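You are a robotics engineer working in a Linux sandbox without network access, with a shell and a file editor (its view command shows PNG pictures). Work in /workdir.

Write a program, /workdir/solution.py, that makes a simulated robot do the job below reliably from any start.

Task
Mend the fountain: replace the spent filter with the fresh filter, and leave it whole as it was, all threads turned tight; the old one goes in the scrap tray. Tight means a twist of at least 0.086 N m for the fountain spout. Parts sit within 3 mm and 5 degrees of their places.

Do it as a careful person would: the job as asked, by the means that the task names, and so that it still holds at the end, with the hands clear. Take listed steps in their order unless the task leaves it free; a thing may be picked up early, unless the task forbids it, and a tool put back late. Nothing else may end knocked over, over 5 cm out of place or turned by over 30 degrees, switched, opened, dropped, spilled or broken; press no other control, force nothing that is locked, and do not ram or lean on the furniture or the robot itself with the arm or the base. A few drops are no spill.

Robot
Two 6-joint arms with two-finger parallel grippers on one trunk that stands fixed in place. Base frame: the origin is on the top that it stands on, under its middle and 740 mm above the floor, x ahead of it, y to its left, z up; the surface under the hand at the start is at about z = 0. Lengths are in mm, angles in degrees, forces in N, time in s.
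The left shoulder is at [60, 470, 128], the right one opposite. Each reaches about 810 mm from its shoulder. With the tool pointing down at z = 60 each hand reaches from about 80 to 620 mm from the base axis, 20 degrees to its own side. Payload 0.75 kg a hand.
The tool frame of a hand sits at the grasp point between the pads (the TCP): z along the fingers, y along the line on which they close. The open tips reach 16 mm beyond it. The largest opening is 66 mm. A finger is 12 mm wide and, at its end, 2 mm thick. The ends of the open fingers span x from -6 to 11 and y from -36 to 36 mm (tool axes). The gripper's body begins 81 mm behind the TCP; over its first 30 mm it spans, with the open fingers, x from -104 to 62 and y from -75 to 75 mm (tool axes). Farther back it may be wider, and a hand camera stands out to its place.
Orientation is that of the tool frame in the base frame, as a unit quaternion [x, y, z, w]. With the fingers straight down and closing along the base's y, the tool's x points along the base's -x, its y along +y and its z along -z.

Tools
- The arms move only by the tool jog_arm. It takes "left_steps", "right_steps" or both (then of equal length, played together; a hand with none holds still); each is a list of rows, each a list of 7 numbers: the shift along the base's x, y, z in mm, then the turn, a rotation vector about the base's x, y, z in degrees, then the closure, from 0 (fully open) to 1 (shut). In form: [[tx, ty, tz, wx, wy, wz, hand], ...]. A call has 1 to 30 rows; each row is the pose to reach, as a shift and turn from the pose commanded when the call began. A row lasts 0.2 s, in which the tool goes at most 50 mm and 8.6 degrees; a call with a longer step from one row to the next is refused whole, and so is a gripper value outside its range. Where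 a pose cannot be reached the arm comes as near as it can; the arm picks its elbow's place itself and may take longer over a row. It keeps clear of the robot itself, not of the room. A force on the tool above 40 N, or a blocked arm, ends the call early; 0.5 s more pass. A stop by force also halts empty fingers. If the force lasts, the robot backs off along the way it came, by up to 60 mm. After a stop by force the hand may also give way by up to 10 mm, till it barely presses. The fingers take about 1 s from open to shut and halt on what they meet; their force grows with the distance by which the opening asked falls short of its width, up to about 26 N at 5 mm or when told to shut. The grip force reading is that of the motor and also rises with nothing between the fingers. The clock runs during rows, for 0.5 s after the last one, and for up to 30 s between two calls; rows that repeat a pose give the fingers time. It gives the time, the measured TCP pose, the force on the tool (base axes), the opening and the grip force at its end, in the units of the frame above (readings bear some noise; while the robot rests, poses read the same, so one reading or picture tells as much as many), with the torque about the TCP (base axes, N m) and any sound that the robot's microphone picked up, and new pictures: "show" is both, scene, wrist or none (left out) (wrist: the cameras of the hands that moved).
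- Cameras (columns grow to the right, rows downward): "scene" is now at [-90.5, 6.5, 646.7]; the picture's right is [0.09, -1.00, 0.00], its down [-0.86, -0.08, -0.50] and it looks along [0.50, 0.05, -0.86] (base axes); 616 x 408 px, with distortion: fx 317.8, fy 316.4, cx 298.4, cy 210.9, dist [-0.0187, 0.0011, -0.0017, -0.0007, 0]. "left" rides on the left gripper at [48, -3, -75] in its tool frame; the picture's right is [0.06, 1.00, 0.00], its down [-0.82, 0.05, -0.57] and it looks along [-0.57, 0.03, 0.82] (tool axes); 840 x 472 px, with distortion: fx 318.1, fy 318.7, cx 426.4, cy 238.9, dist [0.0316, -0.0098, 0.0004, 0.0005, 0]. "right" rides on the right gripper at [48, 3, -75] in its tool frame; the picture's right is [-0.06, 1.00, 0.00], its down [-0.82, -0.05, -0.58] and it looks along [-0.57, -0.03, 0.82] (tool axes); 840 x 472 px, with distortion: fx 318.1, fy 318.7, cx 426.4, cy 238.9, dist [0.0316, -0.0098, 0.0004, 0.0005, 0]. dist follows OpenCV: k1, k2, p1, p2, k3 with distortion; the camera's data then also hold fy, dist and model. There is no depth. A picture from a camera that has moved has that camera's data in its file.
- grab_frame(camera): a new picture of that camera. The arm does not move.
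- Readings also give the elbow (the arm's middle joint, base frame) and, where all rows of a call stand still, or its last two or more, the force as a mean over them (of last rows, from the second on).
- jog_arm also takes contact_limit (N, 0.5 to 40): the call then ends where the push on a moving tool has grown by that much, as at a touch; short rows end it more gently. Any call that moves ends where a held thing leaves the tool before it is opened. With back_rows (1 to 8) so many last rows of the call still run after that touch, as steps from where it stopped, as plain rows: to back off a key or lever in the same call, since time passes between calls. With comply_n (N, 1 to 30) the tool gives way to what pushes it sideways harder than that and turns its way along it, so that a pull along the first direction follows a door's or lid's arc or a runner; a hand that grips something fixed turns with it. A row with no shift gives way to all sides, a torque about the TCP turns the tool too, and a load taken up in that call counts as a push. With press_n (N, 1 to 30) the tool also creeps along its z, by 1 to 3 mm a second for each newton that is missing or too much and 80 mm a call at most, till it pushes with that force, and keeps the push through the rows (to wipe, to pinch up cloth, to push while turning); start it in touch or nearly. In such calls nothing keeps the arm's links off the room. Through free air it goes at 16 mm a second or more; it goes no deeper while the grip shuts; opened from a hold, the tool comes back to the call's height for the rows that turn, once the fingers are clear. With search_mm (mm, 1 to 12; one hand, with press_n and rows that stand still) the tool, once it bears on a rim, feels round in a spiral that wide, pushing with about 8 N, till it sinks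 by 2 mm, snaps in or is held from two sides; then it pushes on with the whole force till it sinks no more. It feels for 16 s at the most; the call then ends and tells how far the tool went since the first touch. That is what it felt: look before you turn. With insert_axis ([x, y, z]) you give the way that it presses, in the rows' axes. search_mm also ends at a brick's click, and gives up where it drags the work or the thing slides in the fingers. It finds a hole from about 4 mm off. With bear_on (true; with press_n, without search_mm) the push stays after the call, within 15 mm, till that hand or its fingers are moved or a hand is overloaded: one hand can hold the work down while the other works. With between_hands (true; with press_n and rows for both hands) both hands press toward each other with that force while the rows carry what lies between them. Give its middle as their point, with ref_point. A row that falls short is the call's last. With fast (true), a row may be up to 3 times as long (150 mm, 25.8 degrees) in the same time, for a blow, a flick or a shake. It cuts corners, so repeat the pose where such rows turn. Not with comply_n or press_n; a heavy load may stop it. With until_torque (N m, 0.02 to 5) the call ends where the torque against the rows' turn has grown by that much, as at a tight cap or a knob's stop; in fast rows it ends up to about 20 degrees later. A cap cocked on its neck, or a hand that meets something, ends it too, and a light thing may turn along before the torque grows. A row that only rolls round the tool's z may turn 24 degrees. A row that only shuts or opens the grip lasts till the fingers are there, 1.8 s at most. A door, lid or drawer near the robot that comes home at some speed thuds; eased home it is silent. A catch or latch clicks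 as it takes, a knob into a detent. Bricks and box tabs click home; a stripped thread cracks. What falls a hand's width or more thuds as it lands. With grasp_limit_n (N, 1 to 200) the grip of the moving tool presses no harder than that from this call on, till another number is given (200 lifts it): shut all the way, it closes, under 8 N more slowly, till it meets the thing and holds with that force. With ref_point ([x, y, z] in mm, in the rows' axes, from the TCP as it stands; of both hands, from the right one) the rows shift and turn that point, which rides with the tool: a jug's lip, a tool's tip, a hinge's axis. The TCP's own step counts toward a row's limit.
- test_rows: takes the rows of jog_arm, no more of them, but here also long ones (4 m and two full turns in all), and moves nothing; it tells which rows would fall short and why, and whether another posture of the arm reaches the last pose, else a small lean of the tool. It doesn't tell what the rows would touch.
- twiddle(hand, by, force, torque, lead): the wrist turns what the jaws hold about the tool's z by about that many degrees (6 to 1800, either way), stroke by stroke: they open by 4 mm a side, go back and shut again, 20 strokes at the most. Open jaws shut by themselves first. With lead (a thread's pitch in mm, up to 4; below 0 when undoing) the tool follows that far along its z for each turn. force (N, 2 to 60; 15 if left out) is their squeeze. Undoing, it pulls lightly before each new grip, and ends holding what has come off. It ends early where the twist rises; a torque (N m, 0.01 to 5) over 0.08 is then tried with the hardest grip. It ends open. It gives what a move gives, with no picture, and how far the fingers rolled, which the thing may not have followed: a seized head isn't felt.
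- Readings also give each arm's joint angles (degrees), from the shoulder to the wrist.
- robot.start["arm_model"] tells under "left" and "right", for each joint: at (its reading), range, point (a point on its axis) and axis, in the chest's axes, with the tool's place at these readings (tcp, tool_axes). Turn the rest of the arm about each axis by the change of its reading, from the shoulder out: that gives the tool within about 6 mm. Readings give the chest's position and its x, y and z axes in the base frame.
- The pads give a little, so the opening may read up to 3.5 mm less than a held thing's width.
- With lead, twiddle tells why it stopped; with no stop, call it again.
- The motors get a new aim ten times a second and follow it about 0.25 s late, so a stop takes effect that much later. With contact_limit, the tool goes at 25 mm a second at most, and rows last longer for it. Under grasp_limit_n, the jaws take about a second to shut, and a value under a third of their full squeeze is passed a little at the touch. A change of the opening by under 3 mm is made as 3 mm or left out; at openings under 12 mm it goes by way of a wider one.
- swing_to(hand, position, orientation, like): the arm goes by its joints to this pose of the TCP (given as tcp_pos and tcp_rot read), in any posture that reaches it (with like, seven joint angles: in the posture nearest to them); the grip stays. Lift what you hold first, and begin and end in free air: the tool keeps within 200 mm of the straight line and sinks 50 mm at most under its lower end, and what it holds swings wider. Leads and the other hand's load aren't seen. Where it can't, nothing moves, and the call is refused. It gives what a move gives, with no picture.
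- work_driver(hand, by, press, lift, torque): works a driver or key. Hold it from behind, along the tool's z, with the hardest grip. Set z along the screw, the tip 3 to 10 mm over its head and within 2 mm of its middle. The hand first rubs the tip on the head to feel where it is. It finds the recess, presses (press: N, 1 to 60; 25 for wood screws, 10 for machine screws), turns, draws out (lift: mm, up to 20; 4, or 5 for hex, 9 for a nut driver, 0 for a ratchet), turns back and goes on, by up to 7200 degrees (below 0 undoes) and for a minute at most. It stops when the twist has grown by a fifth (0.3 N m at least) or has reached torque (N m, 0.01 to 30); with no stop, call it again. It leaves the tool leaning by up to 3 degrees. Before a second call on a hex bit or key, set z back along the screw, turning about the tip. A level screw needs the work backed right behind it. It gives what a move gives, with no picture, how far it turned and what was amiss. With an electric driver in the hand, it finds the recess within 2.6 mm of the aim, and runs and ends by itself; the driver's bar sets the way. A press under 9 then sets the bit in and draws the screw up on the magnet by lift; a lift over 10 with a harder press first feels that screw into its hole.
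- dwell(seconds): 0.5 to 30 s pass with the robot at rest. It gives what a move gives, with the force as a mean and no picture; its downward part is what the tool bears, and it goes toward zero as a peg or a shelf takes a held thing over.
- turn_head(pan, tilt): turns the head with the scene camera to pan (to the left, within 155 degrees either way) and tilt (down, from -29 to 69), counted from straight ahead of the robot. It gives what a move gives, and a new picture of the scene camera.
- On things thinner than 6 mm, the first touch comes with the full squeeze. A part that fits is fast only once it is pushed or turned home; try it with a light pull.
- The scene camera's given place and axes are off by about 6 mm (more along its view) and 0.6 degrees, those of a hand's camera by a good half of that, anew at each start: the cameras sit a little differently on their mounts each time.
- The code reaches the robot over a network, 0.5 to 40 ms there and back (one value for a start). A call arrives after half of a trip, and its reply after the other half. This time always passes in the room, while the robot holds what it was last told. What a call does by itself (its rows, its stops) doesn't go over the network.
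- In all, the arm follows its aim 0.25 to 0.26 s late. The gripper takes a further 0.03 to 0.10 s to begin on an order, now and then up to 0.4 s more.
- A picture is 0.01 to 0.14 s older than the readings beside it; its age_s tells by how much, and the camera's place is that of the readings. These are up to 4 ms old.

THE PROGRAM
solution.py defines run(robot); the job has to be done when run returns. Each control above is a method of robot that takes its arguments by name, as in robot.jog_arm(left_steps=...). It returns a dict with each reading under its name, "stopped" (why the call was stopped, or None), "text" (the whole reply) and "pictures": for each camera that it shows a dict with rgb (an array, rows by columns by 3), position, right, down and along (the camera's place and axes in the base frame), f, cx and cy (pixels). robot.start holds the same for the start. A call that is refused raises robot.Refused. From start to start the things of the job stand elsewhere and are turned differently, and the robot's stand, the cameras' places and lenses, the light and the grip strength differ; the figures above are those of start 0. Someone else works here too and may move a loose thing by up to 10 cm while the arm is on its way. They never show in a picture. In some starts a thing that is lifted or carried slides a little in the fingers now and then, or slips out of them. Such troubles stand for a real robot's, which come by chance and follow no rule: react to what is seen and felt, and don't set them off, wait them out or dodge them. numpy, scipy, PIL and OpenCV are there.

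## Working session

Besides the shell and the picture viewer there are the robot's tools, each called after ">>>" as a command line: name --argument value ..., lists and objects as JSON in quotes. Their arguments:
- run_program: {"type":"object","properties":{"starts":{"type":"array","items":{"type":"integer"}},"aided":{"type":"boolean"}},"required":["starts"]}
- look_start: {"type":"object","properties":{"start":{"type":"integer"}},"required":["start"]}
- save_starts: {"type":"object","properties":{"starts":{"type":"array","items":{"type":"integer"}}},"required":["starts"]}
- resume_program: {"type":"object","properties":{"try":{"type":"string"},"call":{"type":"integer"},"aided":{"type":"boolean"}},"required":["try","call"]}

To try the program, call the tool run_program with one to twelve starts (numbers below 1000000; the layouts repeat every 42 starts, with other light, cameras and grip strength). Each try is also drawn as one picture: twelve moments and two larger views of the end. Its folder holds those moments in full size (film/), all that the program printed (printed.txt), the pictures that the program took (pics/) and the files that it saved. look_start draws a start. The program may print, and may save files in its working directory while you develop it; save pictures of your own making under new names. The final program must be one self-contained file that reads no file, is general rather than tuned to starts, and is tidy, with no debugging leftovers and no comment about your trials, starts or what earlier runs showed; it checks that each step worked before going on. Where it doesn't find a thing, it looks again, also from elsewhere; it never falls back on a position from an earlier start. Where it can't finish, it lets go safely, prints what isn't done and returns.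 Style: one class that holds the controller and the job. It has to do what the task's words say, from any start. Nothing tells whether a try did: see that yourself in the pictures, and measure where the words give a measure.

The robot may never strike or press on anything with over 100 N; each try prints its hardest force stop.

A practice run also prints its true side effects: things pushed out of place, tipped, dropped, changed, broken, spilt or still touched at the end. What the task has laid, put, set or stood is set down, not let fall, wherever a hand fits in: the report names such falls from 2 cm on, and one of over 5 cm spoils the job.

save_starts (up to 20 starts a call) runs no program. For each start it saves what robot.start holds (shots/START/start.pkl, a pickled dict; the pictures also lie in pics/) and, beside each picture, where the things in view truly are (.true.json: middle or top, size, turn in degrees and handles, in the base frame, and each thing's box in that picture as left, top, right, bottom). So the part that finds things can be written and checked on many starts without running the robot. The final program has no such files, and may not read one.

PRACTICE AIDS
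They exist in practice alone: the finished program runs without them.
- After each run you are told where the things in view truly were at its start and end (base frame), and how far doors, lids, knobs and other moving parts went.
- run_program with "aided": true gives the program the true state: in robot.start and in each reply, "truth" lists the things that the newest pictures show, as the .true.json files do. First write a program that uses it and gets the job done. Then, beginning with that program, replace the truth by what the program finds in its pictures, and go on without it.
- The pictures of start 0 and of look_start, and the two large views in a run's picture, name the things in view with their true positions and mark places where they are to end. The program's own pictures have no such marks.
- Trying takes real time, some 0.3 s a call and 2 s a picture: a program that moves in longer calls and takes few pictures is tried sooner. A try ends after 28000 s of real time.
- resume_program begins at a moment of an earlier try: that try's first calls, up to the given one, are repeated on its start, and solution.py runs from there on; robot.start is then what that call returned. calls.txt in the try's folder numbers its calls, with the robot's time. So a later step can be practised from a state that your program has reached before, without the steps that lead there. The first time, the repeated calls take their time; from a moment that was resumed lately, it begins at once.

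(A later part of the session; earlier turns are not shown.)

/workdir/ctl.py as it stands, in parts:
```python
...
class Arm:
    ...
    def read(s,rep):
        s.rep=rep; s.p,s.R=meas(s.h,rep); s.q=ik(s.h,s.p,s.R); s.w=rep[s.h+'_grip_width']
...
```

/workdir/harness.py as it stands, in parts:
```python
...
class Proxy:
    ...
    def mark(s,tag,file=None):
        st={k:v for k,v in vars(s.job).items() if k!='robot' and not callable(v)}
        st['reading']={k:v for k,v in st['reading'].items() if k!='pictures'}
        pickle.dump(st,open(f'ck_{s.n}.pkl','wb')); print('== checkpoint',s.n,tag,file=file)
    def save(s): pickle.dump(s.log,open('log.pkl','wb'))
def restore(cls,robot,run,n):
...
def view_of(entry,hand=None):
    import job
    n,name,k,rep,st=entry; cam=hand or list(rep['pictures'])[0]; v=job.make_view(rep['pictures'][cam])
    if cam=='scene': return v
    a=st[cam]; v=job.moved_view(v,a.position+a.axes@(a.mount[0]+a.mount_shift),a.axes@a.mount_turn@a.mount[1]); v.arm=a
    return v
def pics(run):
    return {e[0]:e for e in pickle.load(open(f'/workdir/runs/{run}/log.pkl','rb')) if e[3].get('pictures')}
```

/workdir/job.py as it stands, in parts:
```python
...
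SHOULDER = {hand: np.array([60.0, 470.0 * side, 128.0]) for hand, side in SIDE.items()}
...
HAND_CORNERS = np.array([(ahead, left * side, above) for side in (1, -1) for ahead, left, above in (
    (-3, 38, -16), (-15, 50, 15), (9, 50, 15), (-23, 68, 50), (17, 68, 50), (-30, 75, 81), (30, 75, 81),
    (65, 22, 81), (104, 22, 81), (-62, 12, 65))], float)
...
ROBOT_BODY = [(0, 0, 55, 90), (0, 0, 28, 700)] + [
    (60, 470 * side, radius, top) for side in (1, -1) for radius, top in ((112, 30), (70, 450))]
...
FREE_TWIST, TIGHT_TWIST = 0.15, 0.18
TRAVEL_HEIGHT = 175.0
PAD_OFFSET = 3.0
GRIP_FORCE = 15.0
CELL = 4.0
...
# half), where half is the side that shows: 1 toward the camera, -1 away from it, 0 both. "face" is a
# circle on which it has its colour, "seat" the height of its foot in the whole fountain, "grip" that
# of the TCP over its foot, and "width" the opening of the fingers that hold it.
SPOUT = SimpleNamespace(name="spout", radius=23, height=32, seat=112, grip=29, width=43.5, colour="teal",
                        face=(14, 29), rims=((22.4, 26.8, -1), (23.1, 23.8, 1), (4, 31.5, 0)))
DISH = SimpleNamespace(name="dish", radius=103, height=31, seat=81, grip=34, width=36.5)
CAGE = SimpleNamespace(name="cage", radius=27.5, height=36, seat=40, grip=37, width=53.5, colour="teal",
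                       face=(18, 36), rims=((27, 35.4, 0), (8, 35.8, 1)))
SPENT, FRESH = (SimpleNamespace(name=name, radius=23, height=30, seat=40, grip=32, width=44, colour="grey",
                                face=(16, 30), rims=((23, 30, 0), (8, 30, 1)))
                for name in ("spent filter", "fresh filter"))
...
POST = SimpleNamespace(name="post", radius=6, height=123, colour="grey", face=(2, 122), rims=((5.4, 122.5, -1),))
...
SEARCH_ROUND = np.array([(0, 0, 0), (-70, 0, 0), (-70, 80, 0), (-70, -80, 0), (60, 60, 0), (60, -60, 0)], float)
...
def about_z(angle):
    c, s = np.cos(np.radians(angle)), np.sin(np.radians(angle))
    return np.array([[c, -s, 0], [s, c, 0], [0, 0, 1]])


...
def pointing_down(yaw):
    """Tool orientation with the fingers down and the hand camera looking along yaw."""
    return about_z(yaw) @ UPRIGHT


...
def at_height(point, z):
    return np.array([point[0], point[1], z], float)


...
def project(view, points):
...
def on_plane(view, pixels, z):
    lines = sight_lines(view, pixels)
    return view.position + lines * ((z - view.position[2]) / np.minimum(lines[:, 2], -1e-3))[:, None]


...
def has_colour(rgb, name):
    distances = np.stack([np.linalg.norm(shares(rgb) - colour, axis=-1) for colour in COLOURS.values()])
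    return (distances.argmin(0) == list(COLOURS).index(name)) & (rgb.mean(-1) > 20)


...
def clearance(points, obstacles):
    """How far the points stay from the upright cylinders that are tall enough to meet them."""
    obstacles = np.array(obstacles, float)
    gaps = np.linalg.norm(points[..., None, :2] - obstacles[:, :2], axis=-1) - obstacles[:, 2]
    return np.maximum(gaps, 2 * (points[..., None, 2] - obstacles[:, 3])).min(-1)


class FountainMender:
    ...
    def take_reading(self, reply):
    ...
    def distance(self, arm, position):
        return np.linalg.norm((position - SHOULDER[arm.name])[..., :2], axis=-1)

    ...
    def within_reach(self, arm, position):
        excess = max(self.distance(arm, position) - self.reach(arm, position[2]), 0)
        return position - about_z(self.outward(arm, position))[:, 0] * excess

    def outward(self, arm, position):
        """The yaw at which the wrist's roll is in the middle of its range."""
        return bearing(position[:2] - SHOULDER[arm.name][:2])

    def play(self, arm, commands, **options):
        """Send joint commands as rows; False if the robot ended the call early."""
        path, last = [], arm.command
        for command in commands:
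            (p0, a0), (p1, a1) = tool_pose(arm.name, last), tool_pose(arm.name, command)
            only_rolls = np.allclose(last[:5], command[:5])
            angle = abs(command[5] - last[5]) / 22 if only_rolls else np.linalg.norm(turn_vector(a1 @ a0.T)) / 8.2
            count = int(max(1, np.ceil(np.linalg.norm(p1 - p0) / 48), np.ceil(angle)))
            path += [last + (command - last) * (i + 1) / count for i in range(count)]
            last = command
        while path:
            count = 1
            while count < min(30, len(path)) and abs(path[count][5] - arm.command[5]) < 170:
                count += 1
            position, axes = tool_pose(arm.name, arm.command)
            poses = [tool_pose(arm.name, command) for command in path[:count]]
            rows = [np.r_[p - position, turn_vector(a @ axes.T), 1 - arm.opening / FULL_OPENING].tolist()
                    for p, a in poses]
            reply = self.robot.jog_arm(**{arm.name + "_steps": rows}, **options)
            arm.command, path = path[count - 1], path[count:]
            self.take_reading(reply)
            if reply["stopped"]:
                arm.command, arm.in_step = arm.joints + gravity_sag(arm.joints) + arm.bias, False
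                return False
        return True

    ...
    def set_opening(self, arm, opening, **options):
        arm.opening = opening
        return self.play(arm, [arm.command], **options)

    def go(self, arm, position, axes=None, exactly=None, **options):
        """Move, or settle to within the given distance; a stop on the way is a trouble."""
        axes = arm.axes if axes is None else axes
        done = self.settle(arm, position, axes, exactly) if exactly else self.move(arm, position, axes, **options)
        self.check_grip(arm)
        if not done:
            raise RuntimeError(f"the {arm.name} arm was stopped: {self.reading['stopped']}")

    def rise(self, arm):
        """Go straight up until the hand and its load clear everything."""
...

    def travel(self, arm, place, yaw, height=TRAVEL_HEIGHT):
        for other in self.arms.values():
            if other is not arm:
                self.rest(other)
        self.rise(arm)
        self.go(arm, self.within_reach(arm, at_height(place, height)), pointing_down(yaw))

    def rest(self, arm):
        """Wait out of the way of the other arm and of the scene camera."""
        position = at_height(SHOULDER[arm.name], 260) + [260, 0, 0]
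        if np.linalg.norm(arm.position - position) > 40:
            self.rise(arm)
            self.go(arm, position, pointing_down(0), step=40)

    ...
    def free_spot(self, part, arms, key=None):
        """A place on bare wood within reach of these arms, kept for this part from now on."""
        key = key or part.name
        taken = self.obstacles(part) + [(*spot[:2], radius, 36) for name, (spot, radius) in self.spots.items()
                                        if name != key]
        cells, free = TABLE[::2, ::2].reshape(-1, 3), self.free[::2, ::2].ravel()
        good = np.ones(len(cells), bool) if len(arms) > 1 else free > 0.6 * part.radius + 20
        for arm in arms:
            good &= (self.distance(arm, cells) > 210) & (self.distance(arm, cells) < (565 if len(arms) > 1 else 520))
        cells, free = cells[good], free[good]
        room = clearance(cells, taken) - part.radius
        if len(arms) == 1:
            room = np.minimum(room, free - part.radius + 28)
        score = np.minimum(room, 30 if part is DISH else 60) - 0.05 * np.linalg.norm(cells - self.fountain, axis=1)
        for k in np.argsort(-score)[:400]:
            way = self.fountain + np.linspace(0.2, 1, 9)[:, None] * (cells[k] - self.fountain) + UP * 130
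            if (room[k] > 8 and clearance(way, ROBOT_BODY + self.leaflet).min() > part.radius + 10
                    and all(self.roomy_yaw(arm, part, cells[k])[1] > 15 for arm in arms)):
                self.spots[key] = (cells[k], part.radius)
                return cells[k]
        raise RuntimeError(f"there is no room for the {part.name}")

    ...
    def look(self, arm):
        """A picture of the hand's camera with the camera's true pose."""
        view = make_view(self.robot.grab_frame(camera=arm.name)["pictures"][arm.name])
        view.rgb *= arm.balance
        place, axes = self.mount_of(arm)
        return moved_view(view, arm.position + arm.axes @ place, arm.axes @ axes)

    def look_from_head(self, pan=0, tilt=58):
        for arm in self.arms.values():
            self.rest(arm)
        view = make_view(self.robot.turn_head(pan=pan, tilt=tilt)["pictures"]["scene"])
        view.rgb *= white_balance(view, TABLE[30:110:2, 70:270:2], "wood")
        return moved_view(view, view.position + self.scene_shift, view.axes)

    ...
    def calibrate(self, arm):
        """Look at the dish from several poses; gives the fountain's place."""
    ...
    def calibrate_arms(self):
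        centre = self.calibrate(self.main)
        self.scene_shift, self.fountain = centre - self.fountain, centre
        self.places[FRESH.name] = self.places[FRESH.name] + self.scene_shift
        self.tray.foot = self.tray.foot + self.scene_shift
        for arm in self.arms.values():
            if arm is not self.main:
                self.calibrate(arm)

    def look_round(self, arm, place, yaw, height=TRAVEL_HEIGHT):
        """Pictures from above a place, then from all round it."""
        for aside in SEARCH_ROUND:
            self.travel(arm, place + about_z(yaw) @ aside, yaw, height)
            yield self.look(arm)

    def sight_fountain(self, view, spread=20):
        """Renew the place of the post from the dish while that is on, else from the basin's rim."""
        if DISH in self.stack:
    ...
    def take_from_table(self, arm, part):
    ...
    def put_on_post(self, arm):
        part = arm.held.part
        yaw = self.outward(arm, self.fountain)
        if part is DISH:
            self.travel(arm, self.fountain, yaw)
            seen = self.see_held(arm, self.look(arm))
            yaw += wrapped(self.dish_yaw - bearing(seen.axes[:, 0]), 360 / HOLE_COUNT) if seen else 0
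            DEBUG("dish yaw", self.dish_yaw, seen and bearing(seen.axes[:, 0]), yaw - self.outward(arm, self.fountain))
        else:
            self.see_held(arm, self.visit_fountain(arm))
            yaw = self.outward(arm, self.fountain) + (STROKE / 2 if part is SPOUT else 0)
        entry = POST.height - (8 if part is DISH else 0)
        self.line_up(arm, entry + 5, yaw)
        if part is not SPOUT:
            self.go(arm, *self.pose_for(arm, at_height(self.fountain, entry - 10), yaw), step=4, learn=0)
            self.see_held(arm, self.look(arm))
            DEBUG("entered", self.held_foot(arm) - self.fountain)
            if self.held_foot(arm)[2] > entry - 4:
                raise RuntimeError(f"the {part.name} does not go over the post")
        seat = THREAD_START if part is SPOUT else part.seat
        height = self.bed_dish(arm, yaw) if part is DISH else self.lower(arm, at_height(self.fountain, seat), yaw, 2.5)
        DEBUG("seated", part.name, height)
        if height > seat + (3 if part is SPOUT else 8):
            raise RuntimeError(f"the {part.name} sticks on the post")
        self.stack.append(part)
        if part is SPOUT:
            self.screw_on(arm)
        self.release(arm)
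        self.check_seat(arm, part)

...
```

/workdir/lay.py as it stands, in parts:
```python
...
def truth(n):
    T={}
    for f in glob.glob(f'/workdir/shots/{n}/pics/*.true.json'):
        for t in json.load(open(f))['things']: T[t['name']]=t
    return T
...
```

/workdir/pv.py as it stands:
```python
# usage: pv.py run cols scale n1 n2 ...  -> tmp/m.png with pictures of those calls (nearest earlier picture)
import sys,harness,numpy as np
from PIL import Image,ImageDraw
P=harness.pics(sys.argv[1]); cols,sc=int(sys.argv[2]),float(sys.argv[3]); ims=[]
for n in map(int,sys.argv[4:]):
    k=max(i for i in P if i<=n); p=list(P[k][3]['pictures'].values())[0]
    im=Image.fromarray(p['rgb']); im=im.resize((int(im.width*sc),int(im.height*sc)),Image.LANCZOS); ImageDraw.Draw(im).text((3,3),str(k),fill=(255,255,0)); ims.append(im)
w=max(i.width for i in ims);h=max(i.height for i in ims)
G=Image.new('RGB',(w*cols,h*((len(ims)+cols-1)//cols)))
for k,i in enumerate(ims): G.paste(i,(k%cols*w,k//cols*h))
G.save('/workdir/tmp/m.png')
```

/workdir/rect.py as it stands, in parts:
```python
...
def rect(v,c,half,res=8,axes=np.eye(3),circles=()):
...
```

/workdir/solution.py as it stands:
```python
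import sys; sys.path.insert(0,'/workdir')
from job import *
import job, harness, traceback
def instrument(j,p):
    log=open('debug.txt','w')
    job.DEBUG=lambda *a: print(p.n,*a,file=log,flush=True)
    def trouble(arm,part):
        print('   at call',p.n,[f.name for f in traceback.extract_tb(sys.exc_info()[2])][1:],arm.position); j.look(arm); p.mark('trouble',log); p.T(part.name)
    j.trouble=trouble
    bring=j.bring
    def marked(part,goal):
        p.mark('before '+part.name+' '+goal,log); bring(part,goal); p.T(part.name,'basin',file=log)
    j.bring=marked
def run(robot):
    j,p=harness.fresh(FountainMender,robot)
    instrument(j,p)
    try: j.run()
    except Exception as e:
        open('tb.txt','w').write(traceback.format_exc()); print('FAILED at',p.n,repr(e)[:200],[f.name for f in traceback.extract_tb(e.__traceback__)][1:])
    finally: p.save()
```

View /workdir/tmp/m.png

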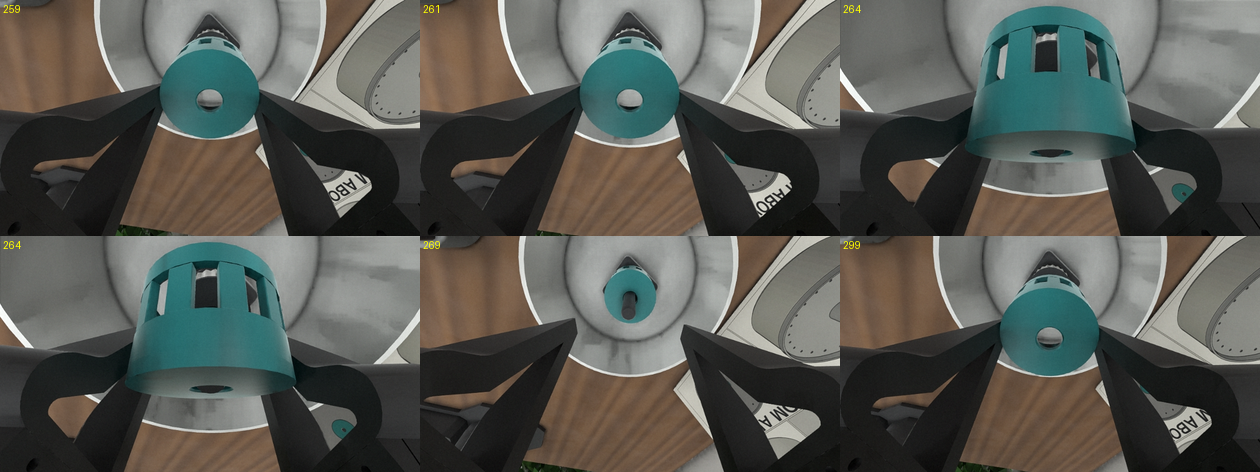

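```bash
cd /workdir && python - <<'E'
import pickle,numpy as np,glob,collections,re
for f in sorted(glob.glob('runs/02[78]_*/log.pkl')):
    L=pickle.load(open(f,'rb')); out=[]
    for n,name,k,rep,st in L:
        for l in rep['text'].split('\n'):
            if 'out of reach' in l: out.append((n,re.sub(r'.*as far as the arm can: ','',l)[:150]))
    print(f,len(out),out[:3])
kinds=collections.Counter()
for n,name,k,rep,st in L:
    for l in rep['text'].split('\n'): kinds[re.sub(r'[-\d.]+','#',l)[:70]]+=1
print(kinds); print(L[5][3].keys())
E
```

```text
runs/027_start21/log.pkl 0 []
runs/027_start30/log.pkl 0 []
runs/027_start37/log.pkl 0 []
runs/027_start38/log.pkl 0 []
runs/027_start39/log.pkl 0 []
runs/027_start41/log.pkl 0 []
runs/028_start21/log.pkl 0 []
runs/028_start30/log.pkl 0 []
runs/028_start40/log.pkl 0 []
runs/028_start42/log.pkl 0 []
runs/028_start43/log.pkl 69 [(265, "row 4 (row 4: the arm would meet the robot's body; short by 6.0 mm and 5.0 degrees)"), (267, "row 3 (row 3: the arm would meet the robot's body; short by 4.0 mm and 3.0 degrees)"), (268, "row 4 (row 4: the arm would meet the robot's body; short by 7.0 mm and 6.0 degrees)")]
runs/028_start44/log.pkl 0 []
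runs/028_start45/log.pkl 0 []
runs/028_start47/log.pkl 0 []
runs/028_start48/log.pkl 0 []
runs/028_start63/log.pkl 0 []
runs/028_start72/log.pkl 0 []
runs/028_start9/log.pkl 0 []
Counter({'clock: #': 388, 'left_tcp_pos: [#, #, #]': 388, 'left_tcp_rot: [#, #, #, #]': 388, 'left_contact_force: [#, #, #]': 388, 'left_ft_torque: [#, #, #]': 388, 'left_grip_width: #': 388, 'left_gripper_force: #': 388, 'left_joint angles: [#, #, #, #, #, #, #]': 388, 'left_elbow: [#, #, #]': 388, 'right_tcp_pos: [#, #, #]': 388, 'right_tcp_rot: [#, #, #, #]': 388, 'right_contact_force: [#, #, #]': 388, 'right_ft_torque: [#, #, #]': 388, 'right_grip_width: #': 388, 'right_gripper_force: #': 388, 'right_joint angles: [#, #, #, #, #, #, #]': 388, 'right_elbow: [#, #, #]': 388, 'chest position: [#, #, #]': 388, 'chest axes: [[#, #, #], [#, #, #], [#, #, #]]': 388, 'head pan, tilt: [#, #]': 388, "left joints allow a turn about the tool's z of: [#, #]": 329, 'taken': 86, "right joints allow a turn about the tool's z of: [#, #]": 55, 'left_mean force: [#, #, #]': 40, 'right_mean force: [#, #, #]': 40})
dict_keys(['stopped', 'text', 'clock', 'left_tcp_pos', 'left_tcp_rot', 'left_contact_force', 'left_ft_torque', 'left_grip_width', 'left_gripper_force', 'left_joint angles', 'left_elbow', 'right_tcp_pos', 'right_tcp_rot', 'right_contact_force', 'right_ft_torque', 'right_grip_width', 'right_gripper_force', 'right_joint angles', 'right_elbow', 'chest position', 'chest axes', 'head pan, tilt', 'truth', 'pictures'])
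```

```bash
cd /workdir && cat t_spots.py lay.py rect.py; python - <<'E'
import pickle
s=pickle.load(open('shots/0/start.pkl','rb'))
for j in s['arm_model']['left']['joints'] if 'joints' in s['arm_model']['left'] else s['arm_model']['left']: print(j)
E
```

```text
from rect import *
import pickle,time,lay
class R:
    def __init__(s,n): s.start=pickle.load(open(f'shots/{n}/start.pkl','rb'))
    def turn_head(s,**k): return s.start
ims=[]
for n in range(42):
    j=FountainMender(R(n)); j.resync=lambda a:0; j.rest=lambda a:0
    try:
        j.survey(); t=time.time(); j.reserve_room()
    except RuntimeError as e: print(n,e); continue
    m=table_map(j.look_from_head(),0).clip(0,255)
    for k,(p,r) in j.spots.items(): cv2.circle(m,(int((p[1]+600)/4),int((p[0]+60)/4)),int(r/4),(255,255,0) if k=='handover' else (0,255,0),1)
    p=j.places[FRESH.name]; cv2.circle(m,(int((p[1]+600)/4),int((p[0]+60)/4)),9,(255,0,255),1)
    m=m[::-1,::-1].astype(np.uint8)[20:,20:-20].copy(); cv2.putText(m,f'{n} {j.main.name[0]}',(3,15),0,0.5,(255,255,0),1); ims.append(m)
save(ims,7)
import json,glob,numpy as np
from job import *
def truth(n):
    T={}
    for f in glob.glob(f'/workdir/shots/{n}/pics/*.true.json'):
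        for t in json.load(open(f))['things']: T[t['name']]=t
    return T
if __name__=='__main__':
  for n in range(11,42):
    T=truth(n)
    d=lambda k,h: int(np.linalg.norm(np.array(T[k]['centre'][:2])-SHOULDER[h][:2])) if k in T else -1
    c=lambda k: [int(x) for x in T[k]['centre'][:2]] if k in T else None
    print(n,c('drinking dish'),d('drinking dish','left'),d('drinking dish','right'),'|',c('scrap tray'),d('scrap tray','left'),'|',c('fresh filter'),d('fresh filter','left'),d('fresh filter','right'),'|',c('leaflet'))
import numpy as np, cv2
from job import *
def rect(v,c,half,res=8,axes=np.eye(3),circles=()):
    g=np.arange(-half,half+1e-6,1/res)
    P=np.array(c)+g[None,:,None]*axes[:,0]-g[:,None,None]*axes[:,1]
    px=project(v,P).astype(np.float32)
    im=cv2.remap(v.rgb,px[...,0],px[...,1],cv2.INTER_CUBIC).clip(0,255).astype(np.uint8).copy()
    n=len(g)//2
    for r in circles:
        for t in np.arange(0,360,10):
            cv2.circle(im,(int(n+r*res*np.cos(np.radians(t))),int(n+r*res*np.sin(np.radians(t)))),1,(255,255,0),-1)
    return im
def save(ims,cols,f='tmp/m.png'):
    h=max(i.shape[0] for i in ims);w=max(i.shape[1] for i in ims); rows=(len(ims)+cols-1)//cols
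    G=np.zeros((rows*h,cols*w,3),np.uint8)
    for k,i in enumerate(ims): G[k//cols*h:k//cols*h+i.shape[0],k%cols*w:k%cols*w+i.shape[1]]=i
    cv2.imwrite(f,G[...,::-1])
def plot(series,xl,yl,title='',w=480,h=360,line=False):
    im=np.full((h,w,3),255,np.uint8); X=lambda x:int((x-xl[0])/(xl[1]-xl[0])*w); Y=lambda y:int(h-(y-yl[0])/(yl[1]-yl[0])*h)
    for x in np.linspace(*xl,7): cv2.line(im,(X(x),0),(X(x),h),(220,220,220)); cv2.putText(im,f'{x:.3g}',(X(x)+2,h-4),0,0.4,(0,0,0))
    for y in np.linspace(*yl,7): cv2.line(im,(0,Y(y)),(w,Y(y)),(220,220,220)); cv2.putText(im,f'{y:.3g}',(2,Y(y)-2),0,0.4,(0,0,0))
    for (xs,ys),c in zip(series,[(220,0,0),(0,0,220),(0,150,0),(200,140,0),(150,0,150),(0,160,160)]*5):
        P=[(X(x),Y(y)) for x,y in zip(xs,ys) if np.isfinite(x+y)]
        for p in P: cv2.circle(im,p,2,c,-1)
        if line: cv2.polylines(im,[np.array(P)],False,c)
    cv2.putText(im,title,(60,16),0,0.55,(0,0,0)); return im
at
range
point
axis
slides
tcp
tool_axes
```

```bash
cd /workdir && python - <<'E'
import pickle
s=pickle.load(open('shots/0/start.pkl','rb'))
print(s['arm_model']['left']['range'])
E
python pv.py 028_start43 2 0.75 244 253 261 419
```

```text
[[-175.0, 175.0], [-104.0, 70.0], [0.0, 0.0], [2.0, 178.0], [-175.0, 175.0], [-105.0, 126.0], [-175.0, 175.0]]
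```

View /workdir/tmp/m.png

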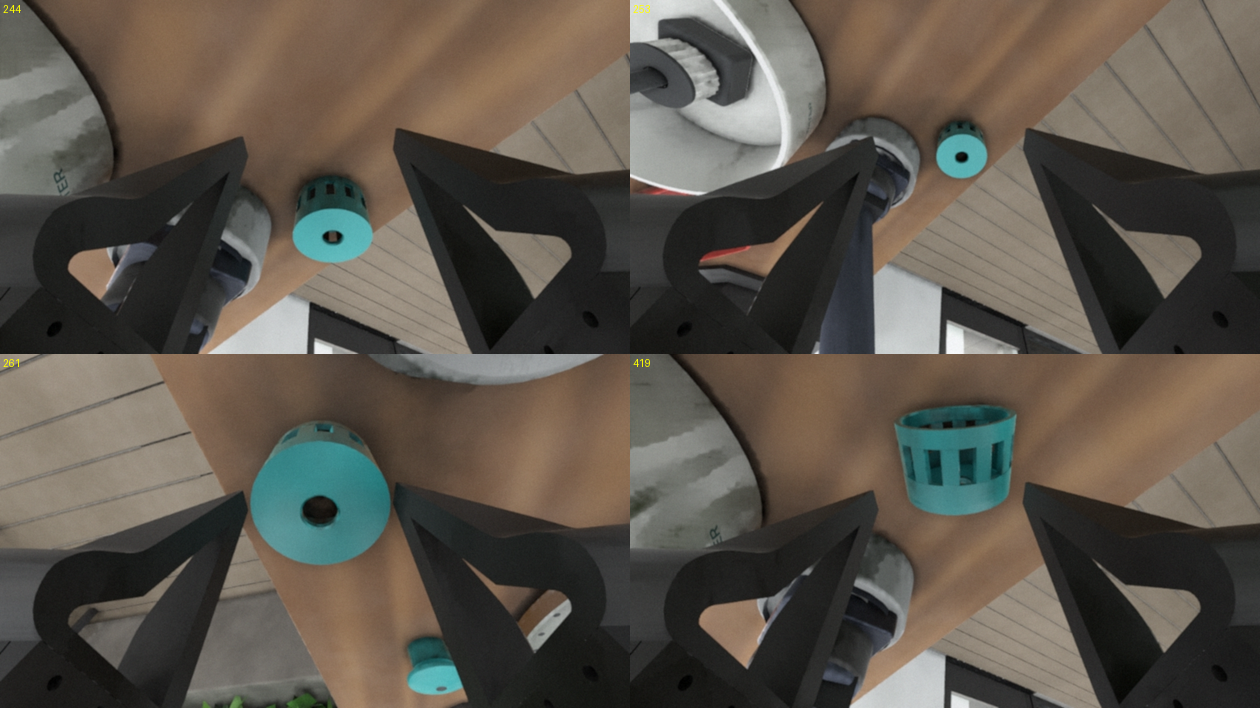

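```bash
cd /workdir && python - <<'E'
s=open('job.py').read()
def rep(a,b,n=1):
    global s
    assert s.count(a)==n,(a,s.count(a))
    s=s.replace(a,b)
rep('''            if reply["stopped"]:
''','''            if reply["stopped"] or "out of reach" in reply["text"]:
''')
rep('''was stopped: {self.reading['stopped']}")''','''was stopped: {self.reading['stopped'] or 'out of reach'}")''')
rep('''    def travel(self, arm, place, yaw, height=TRAVEL_HEIGHT):
        for other in self.arms.values():
            if other is not arm:
                self.rest(other)
        self.rise(arm)
        self.go(arm, self.within_reach(arm, at_height(place, height)), pointing_down(yaw))
''','''    def cross(self, arm, goal, yaw, step=25.0):
        """Rise and go to a goal; where the straight way passes the robot's body, go round with the arm drawn in."""
        self.rise(arm)
        if clearance(np.linspace(arm.position, goal, 20), ROBOT_BODY).min() < HAND_RADIUS:
            for end, axes in ((arm.position, arm.axes), (goal, pointing_down(yaw))):
                ahead = about_z(self.outward(arm, end))[:, 0]
                self.go(arm, at_height(SHOULDER[arm.name] + ahead * DRAWN_IN, end[2]), axes, step=step)
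        self.go(arm, goal, pointing_down(yaw), step=step)

    def travel(self, arm, place, yaw, height=TRAVEL_HEIGHT):
        for other in self.arms.values():
            if other is not arm:
                self.rest(other)
        self.cross(arm, self.within_reach(arm, at_height(place, height)), yaw)
''')
rep('''            self.rise(arm)
            self.go(arm, position, pointing_down(0), step=40)
''','''            self.cross(arm, position, 0, step=40)
''')
rep('''TRAVEL_HEIGHT = 175.0
''','''TRAVEL_HEIGHT = 175.0
HAND_RADIUS, DRAWN_IN = 108.0, 310.0
''')
rep('''        score = np.minimum(room, 30 if part is DISH else 60) - 0.05 * np.linalg.norm(cells - self.fountain, axis=1)
''','''        awkward = np.maximum(240 - np.linalg.norm(cells, axis=1), self.distance(arms[0], cells) - 470).clip(0)
        score = np.minimum(room, 30 if part is DISH else 60) - 0.05 * np.linalg.norm(cells - self.fountain, axis=1)
        score -= 0.3 * awkward * (len(arms) == 1)
''')
rep('''        for aside in SEARCH_ROUND:
            self.travel(arm, place + about_z(yaw) @ aside, yaw, height)
            yield self.look(arm)
''','''        for aside in SEARCH_ROUND:
            position = self.within_reach(arm, at_height(place + about_z(yaw) @ aside, height))
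            if clearance(position + HAND_CORNERS @ about_z(yaw).T, ROBOT_BODY + self.leaflet).min() > -5:
                self.travel(arm, position, yaw, height)
                yield self.look(arm)
''')
open('job.py','w').write(s)
E
sed -i 's/(p\[1\]+600)/(p[1]+680)/g; s/\[20:,20:-20\]/[30:,30:-30]/' t_spots.py; python t_spots.py
```

```text
(no output)
```

View /workdir/tmp/m.png

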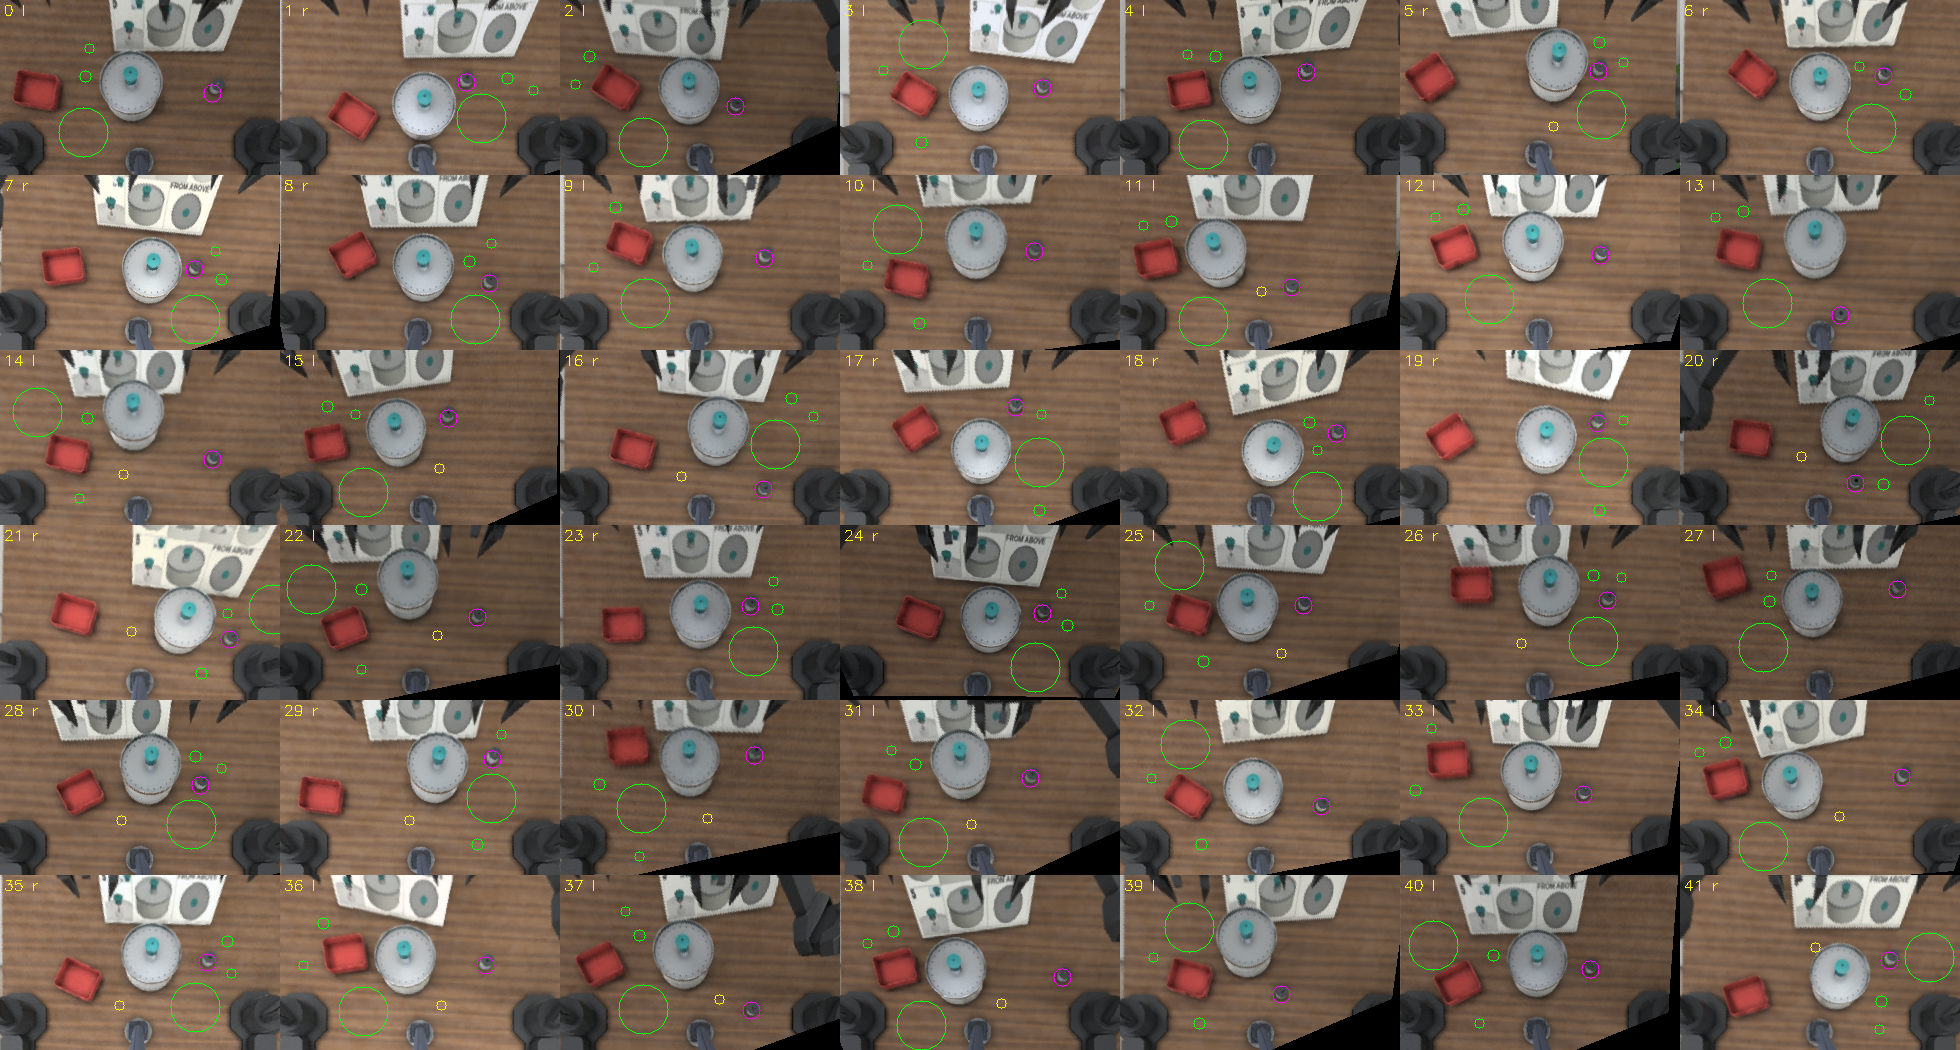

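```bash
cd /workdir && python - <<'E'
s=open('job.py').read()
def rep(a,b,n=1):
    global s
    assert s.count(a)==n,(a,s.count(a))
    s=s.replace(a,b)
rep('''# circle on which it has its colour, "seat" the height of its foot in the whole fountain, "grip" that
# of the TCP over its foot, and "width" the opening of the fingers that hold it.
''','''# circle on which it has its colour, "seat" the height of its foot in the whole fountain, "bore" the
# height at which its hole begins, "grip" that of the TCP, and "width" the opening of the fingers on it.
''')
rep('seat=112, grip=29','seat=112, bore=0, grip=29')
rep('seat=81, grip=34','seat=81, bore=8, grip=34')
rep('seat=40, grip=37','seat=40, bore=31, grip=37')
rep('seat=40, grip=32','seat=40, bore=0, grip=32')
rep('entry = POST.height - (8 if part is DISH else 0)','entry = POST.height - part.bore')
open('job.py','w').write(s)
E
grep checkpoint runs/028_start42/debug.txt
cat > dev_drop.py <<'E'
import sys; sys.path.insert(0,'/workdir')
from job import *
import job, harness, traceback
RUN,N='028_start42',195
def run(robot):
    j,p=harness.restore(FountainMender,robot,RUN,N); job.DEBUG=lambda *a:0
    try:
        for part in (SPOUT,CAGE,FRESH):
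            arm=j.main if part is not FRESH else j.arms['right']
            for h in (40,80,110,140,140,60):
                j.take_from_table(arm,part)
                pos=arm.position.copy()
                j.go(arm,at_height(pos,h+part.grip-15)); 
                j.go(arm,at_height(pos,h+part.grip))
                arm.held=None; j.places[part.name]=at_height(pos,0)
                j.set_opening(arm,part.width+6); j.set_opening(arm,66); j.rise(arm); j.look(arm)
                t=[t for n,t in p.truth.items() if part.name in n and 'centre' in t][0]
                print(part.name,h,pos[:2],t['centre'],t['yaw'],t['tilt'])
                if t['tilt']>10: j.places[part.name]=at_height(t['centre'],0); break
        j.look_from_head(); p.mark('dropped')
    except Exception as e: print(traceback.format_exc()[-600:])
    finally: p.save()
E
sed -i "s/N='028_start42',195/N='028_start42',$(grep 'before fresh' runs/028_start42/debug.txt | awk '{print $3}')/" dev_drop.py; grep "RUN,N=" dev_drop.py; cp dev_drop.py solution.py
```

```text
== checkpoint 45 before spout table
== checkpoint 123 before dish table
== checkpoint 147 before cage table
== checkpoint 173 before spent filter tray
== checkpoint 203 before fresh filter post
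== checkpoint 237 before cage post
== checkpoint 268 before dish post
== checkpoint 306 before spout post
RUN,N='028_start42',203
```

>>> resume_program --try "028_start42" --call 203 --aided true

```text
start 42: the program ran to its end; ended at 627 s after 242 calls; force stops 0; side effects: none; picture: runs/029_start42/film.png
truly, at the start (base frame, mm): fountain basin middle [253.0, 26.0, 61.0], turned -81.0 degrees; fresh filter middle [285.0, -296.0, 15.0], turned -64.0 degrees; drinking dish middle [253.0, 26.0, 97.0], turned -81.0 degrees; fountain spout middle [253.0, 26.0, 128.0], turned -81.0 degrees; scrap top [271.0, 380.0, 4.0], turned -100.0 degrees; leaflet middle [527.0, -119.0, 133.0], turned -90.0 degrees; scrap tray middle [271.0, 380.0, 18.0], turned -100.0 degrees
truly, at the end (base frame, mm): fountain basin middle [253.0, 26.0, 61.0], turned -81.0 degrees; fresh filter middle [278.0, -255.0, 15.0], turned -61.0 degrees; filter cage middle [291.0, 239.0, 18.0], turned -57.0 degrees; drinking dish middle [85.0, 192.0, 16.0], turned -101.0 degrees; fountain spout middle [444.0, 223.0, 20.0], turned -4.0 degrees; spent filter middle [273.0, 378.0, 19.0], turned -25.0 degrees; scrap top [272.0, 380.0, 4.0], turned -100.0 degrees; scrap tray middle [272.0, 380.0, 18.0], turned -100.0 degrees; leaflet middle [527.0, -119.0, 133.0], turned -90.0 degrees
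spout 40 [445.39 187.87] [444.0, 223.0, 20.0] -4.0 74
cage 40 [331.2  206.25] [318.0, 234.0, 18.0] -55.0 0
cage 80 [308.52 225.34] [312.0, 233.0, 18.0] -57.0 0
   !! 276 jog_arm ['heard: thud']
cage 110 [302.08 228.2 ] [309.0, 236.0, 18.0] -54.0 0
   !! 298 jog_arm ['heard: thud']
cage 140 [301.27 227.63] [293.0, 239.0, 18.0] -57.0 0
   !! 315 jog_arm ['heard: thud']
cage 140 [287.25 228.85] [300.0, 243.0, 18.0] -56.0 0
cage 60 [290.98 237.64] [291.0, 239.0, 18.0] -57.0 0
fresh filter 40 [ 298.99 -299.17] [288.0, -272.0, 15.0] -66.0 0
fresh filter 80 [ 305.89 -275.25] [290.0, -264.0, 15.0] -66.0 0
   !! 391 jog_arm ['heard: thud']
fresh filter 110 [ 309.07 -265.29] [290.0, -255.0, 15.0] -59.0 0
   !! 408 jog_arm ['heard: thud']
fresh filter 140 [ 305.45 -259.38] [288.0, -258.0, 15.0] -64.0 0
   !! 424 jog_arm ['heard: thud']
fresh filter 140 [ 306.27 -259.59] [279.0, -253.0, 15.0] -65.0 0
fresh filter 60 [ 294.1  -257.99] [278.0, -255.0, 15.0] -61.0 0
== checkpoint 445 dropped
```

```bash
cd /workdir; grep -v "^  \|stroke\|over" runs/028_start42/debug.txt | head -24; python - <<'E'
import harness
P=harness.pics('029_start42'); print([k for k in P][:14])
E
python pv.py 029_start42 2 0.75 208 216 226 445
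```

```text
25 left 8 [242.46  21.45   0.  ] 0.5651847510647814 [ 0.61 -0.37  0.05 -2.93  2.16 -0.95] [-0.23 -3.42  2.08] [ 47.86  -5.55 -72.36]
45 right 8 [268.63  21.04   0.  ] 0.5497150040084534 [ 0.97  0.13  0.11 -4.24 -3.88 -2.34] [ 1.79 -4.9  -1.87] [ 49.71  -1.55 -76.89]
== checkpoint 45 before spout table
108 lift test [242.69  21.45  80.76] [242.71  21.38  81.05] 4.617760308074111
117 set down spout 2.2656195863673325
== checkpoint 123 before dish table
141 set down dish -1.1607491405175523
== checkpoint 147 before cage table
167 set down cage 1.682693953431567
== checkpoint 173 before spent filter tray
188 tray [264. 374.   4.] 80 3.83747895025094
195 set down spent filter 2.4310545297993613
203 tray [264. 372.   4.] 80 2.0
== checkpoint 203 before fresh filter post
206 take fresh filter [ 297.53 -301.57    0.  ] 35.33964613795451 70.91134602141808
230 entered [  0.26  -0.13 110.44]
232 seated fresh filter 42.96421564245065
237 seat fresh filter (array([-0.06, -0.39, 40.05]), array([0.27, 0.02, 0.  ]))
== checkpoint 237 before cage post
241 take cage [331.02 206.65   0.  ] -44.17745546837029 25.140106843373104
260 entered [ -0.55   1.21 110.97]
263 seated cage 39.98874690186575
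268 seat cage (array([-0.12, -1.08, 39.8 ]), array([-0.04,  0.13,  0.  ]))
== checkpoint 268 before dish post
[205, 209, 215, 225, 227, 231, 235, 244, 246, 250, 252, 261, 263, 267]
```

View /workdir/tmp/m.png

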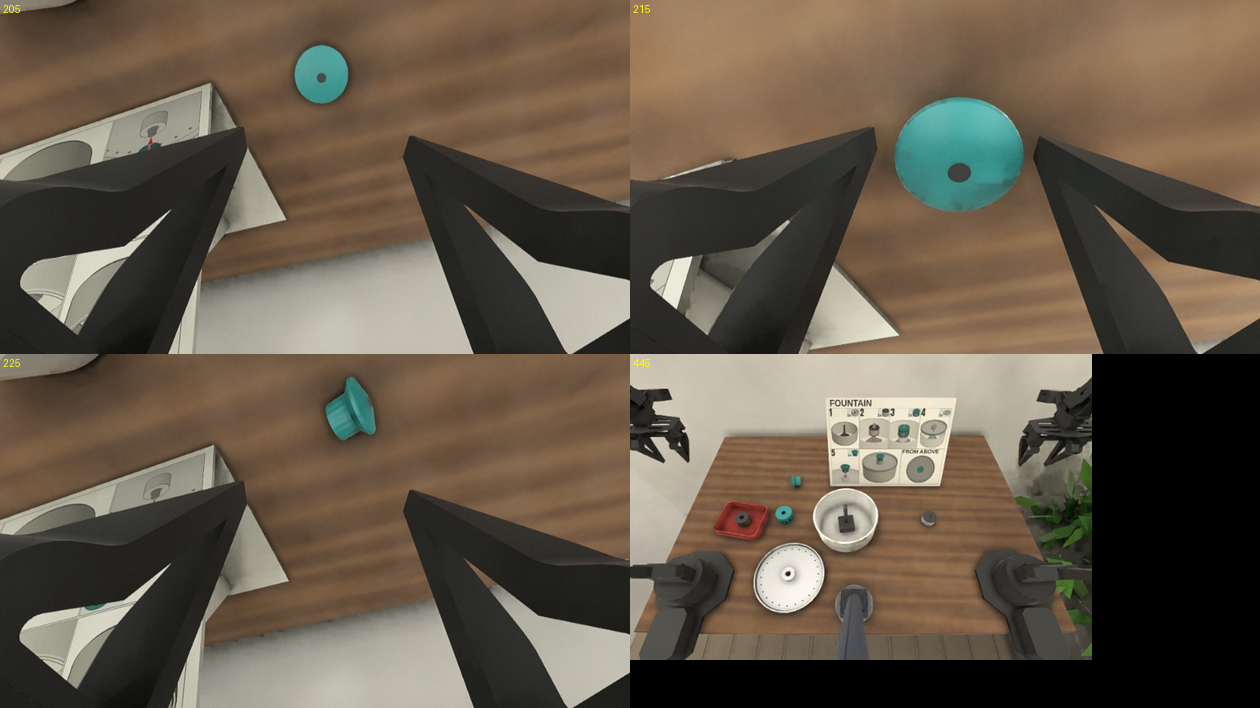

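```bash
cd /workdir && python - <<'E'
from rect import *
import harness
P=harness.pics('027_start41'); print([k for k in P if k>205][:40])
ims=[]
for k in [k for k in P if k>212][:14]:
    e=P[k]; cam=list(e[3]['pictures'])[0]; v=harness.view_of(e)
    c=np.array([400,46,23.]); px=project(v,c); print(k,cam,px.round())
    if 20<px[0]<v.rgb.shape[1]-20 and 20<px[1]<v.rgb.shape[0]-20:
        x,y=px.astype(int); h=40 if cam=='scene' else 80
        im=np.pad(v.rgb,((h,h),(h,h),(0,0)))[y:y+2*h,x:x+2*h]
        ims.append(cv2.resize(im.clip(0,255).astype(np.uint8),(320,320),interpolation=cv2.INTER_CUBIC))
P=harness.pics('028_start42')
for k in [k for k in P if 173<k<203]:
    v=harness.view_of(P[k]); ims.append(cv2.resize(v.rgb[0:320,260:580].clip(0,255).astype(np.uint8),(320,320)))
save(ims[:16],4)
E
```

```text
[208, 213, 219, 222, 224, 226, 228, 230, 232, 234, 236, 238, 240, 242, 244, 245, 250, 253, 255, 257, 259, 261, 263, 265, 267, 269, 271, 273, 275, 276, 281, 284, 286, 288, 290, 292, 294, 296, 298, 300]
213 left [325. 349.]
219 right [285. 294.]
222 left [505. 357.]
224 left [-134.  -72.]
226 scene [284. 185.]
228 left [-80.  63.]
230 scene [221. 178.]
232 left [-159.   59.]
234 scene [347. 169.]
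236 left [62. 71.]
238 scene [284. 234.]
240 left [-110. -129.]
242 scene [283. 130.]
244 left [-110. -129.]
```

View /workdir/tmp/m.png

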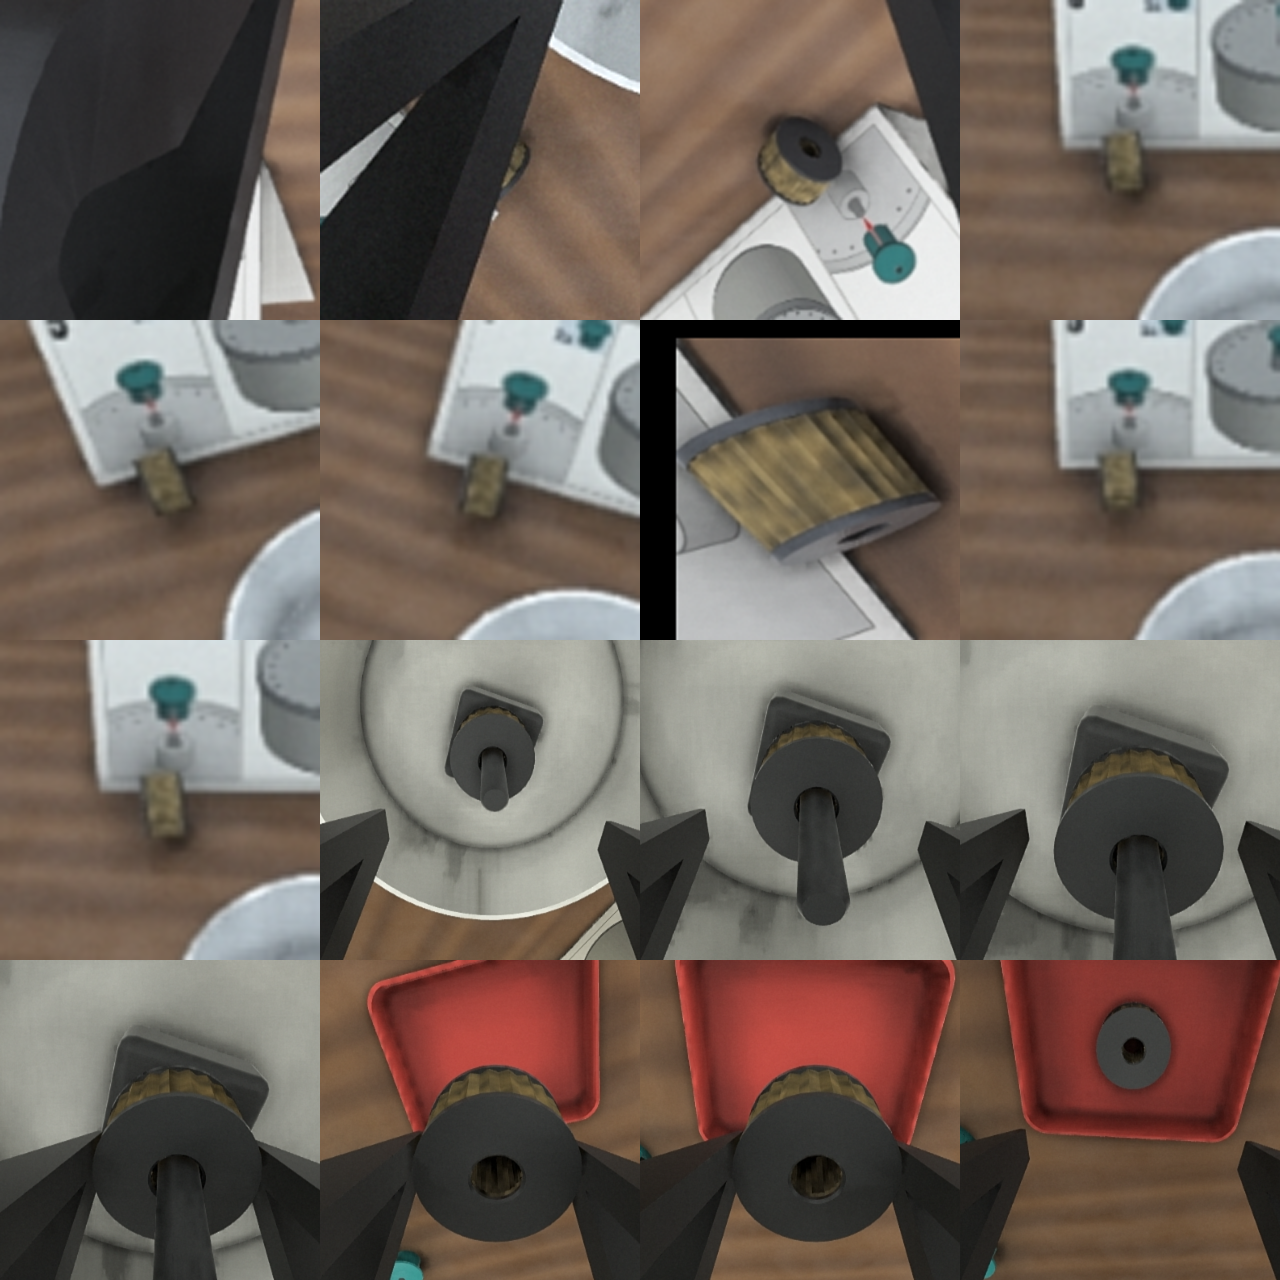

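```bash
cd /workdir && python - <<'E'
s=open('job.py').read()
def rep(a,b,n=1):
    global s
    assert s.count(a)==n,(a,s.count(a))
    s=s.replace(a,b)
rep('''            if arm is not self.main:
                self.calibrate(arm)
''','''            if arm is not self.main:
                arm.offsets[0] += self.outward(arm, centre) - self.outward(arm, self.calibrate(arm))
                self.take_reading(self.reading)
''')
s=s.replace('''                arm.offsets[0] += self.outward(arm, centre) - self.outward(arm, self.calibrate(arm))
''','''                waist_error = self.outward(arm, centre) - self.outward(arm, self.calibrate(arm))
                arm.offsets[0] += waist_error
''')
open('job.py','w').write(s)
E
python - <<'E'
from rect import *
import harness
P=harness.pics('029_start42'); e=P[225]; v=harness.view_of(e)
print([t for t in e[3]['truth'] if 'spout' in t['name']])
import scipy.ndimage as nd
m=has_colour(v.rgb,'teal'); m[:,:350]=0; m[150:]=0; c=np.array(nd.center_of_mass(m))[::-1]; p=on_plane(v,c,20)[0]; print(p,v.position)
ims=[rect(v,p,35,8)]
P=harness.pics('028_start43')
for k in (415,419,434):
    v=harness.view_of(P[max(i for i in P if i<=k and 'scene' not in P[i][3]['pictures'])]); ims.append(rect(v,[1,-140,28],45,6.2)); print(v.position)
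save(ims,2)
E
```

```text
[{'name': 'fountain spout', 'centre': [444.0, 223.0, 20.0], 'size': [46.0, 46.0, 32.0], 'yaw': -4.0, 'tilt': 74, 'foot_top_z': [-16.0, 56.0]}]
[434.2  216.51  20.  ] [399.71 199.71 247.79]
[  13.96 -283.76  252.97]
[  28.27 -172.55  144.62]
[  75.92 -230.97  253.64]
```

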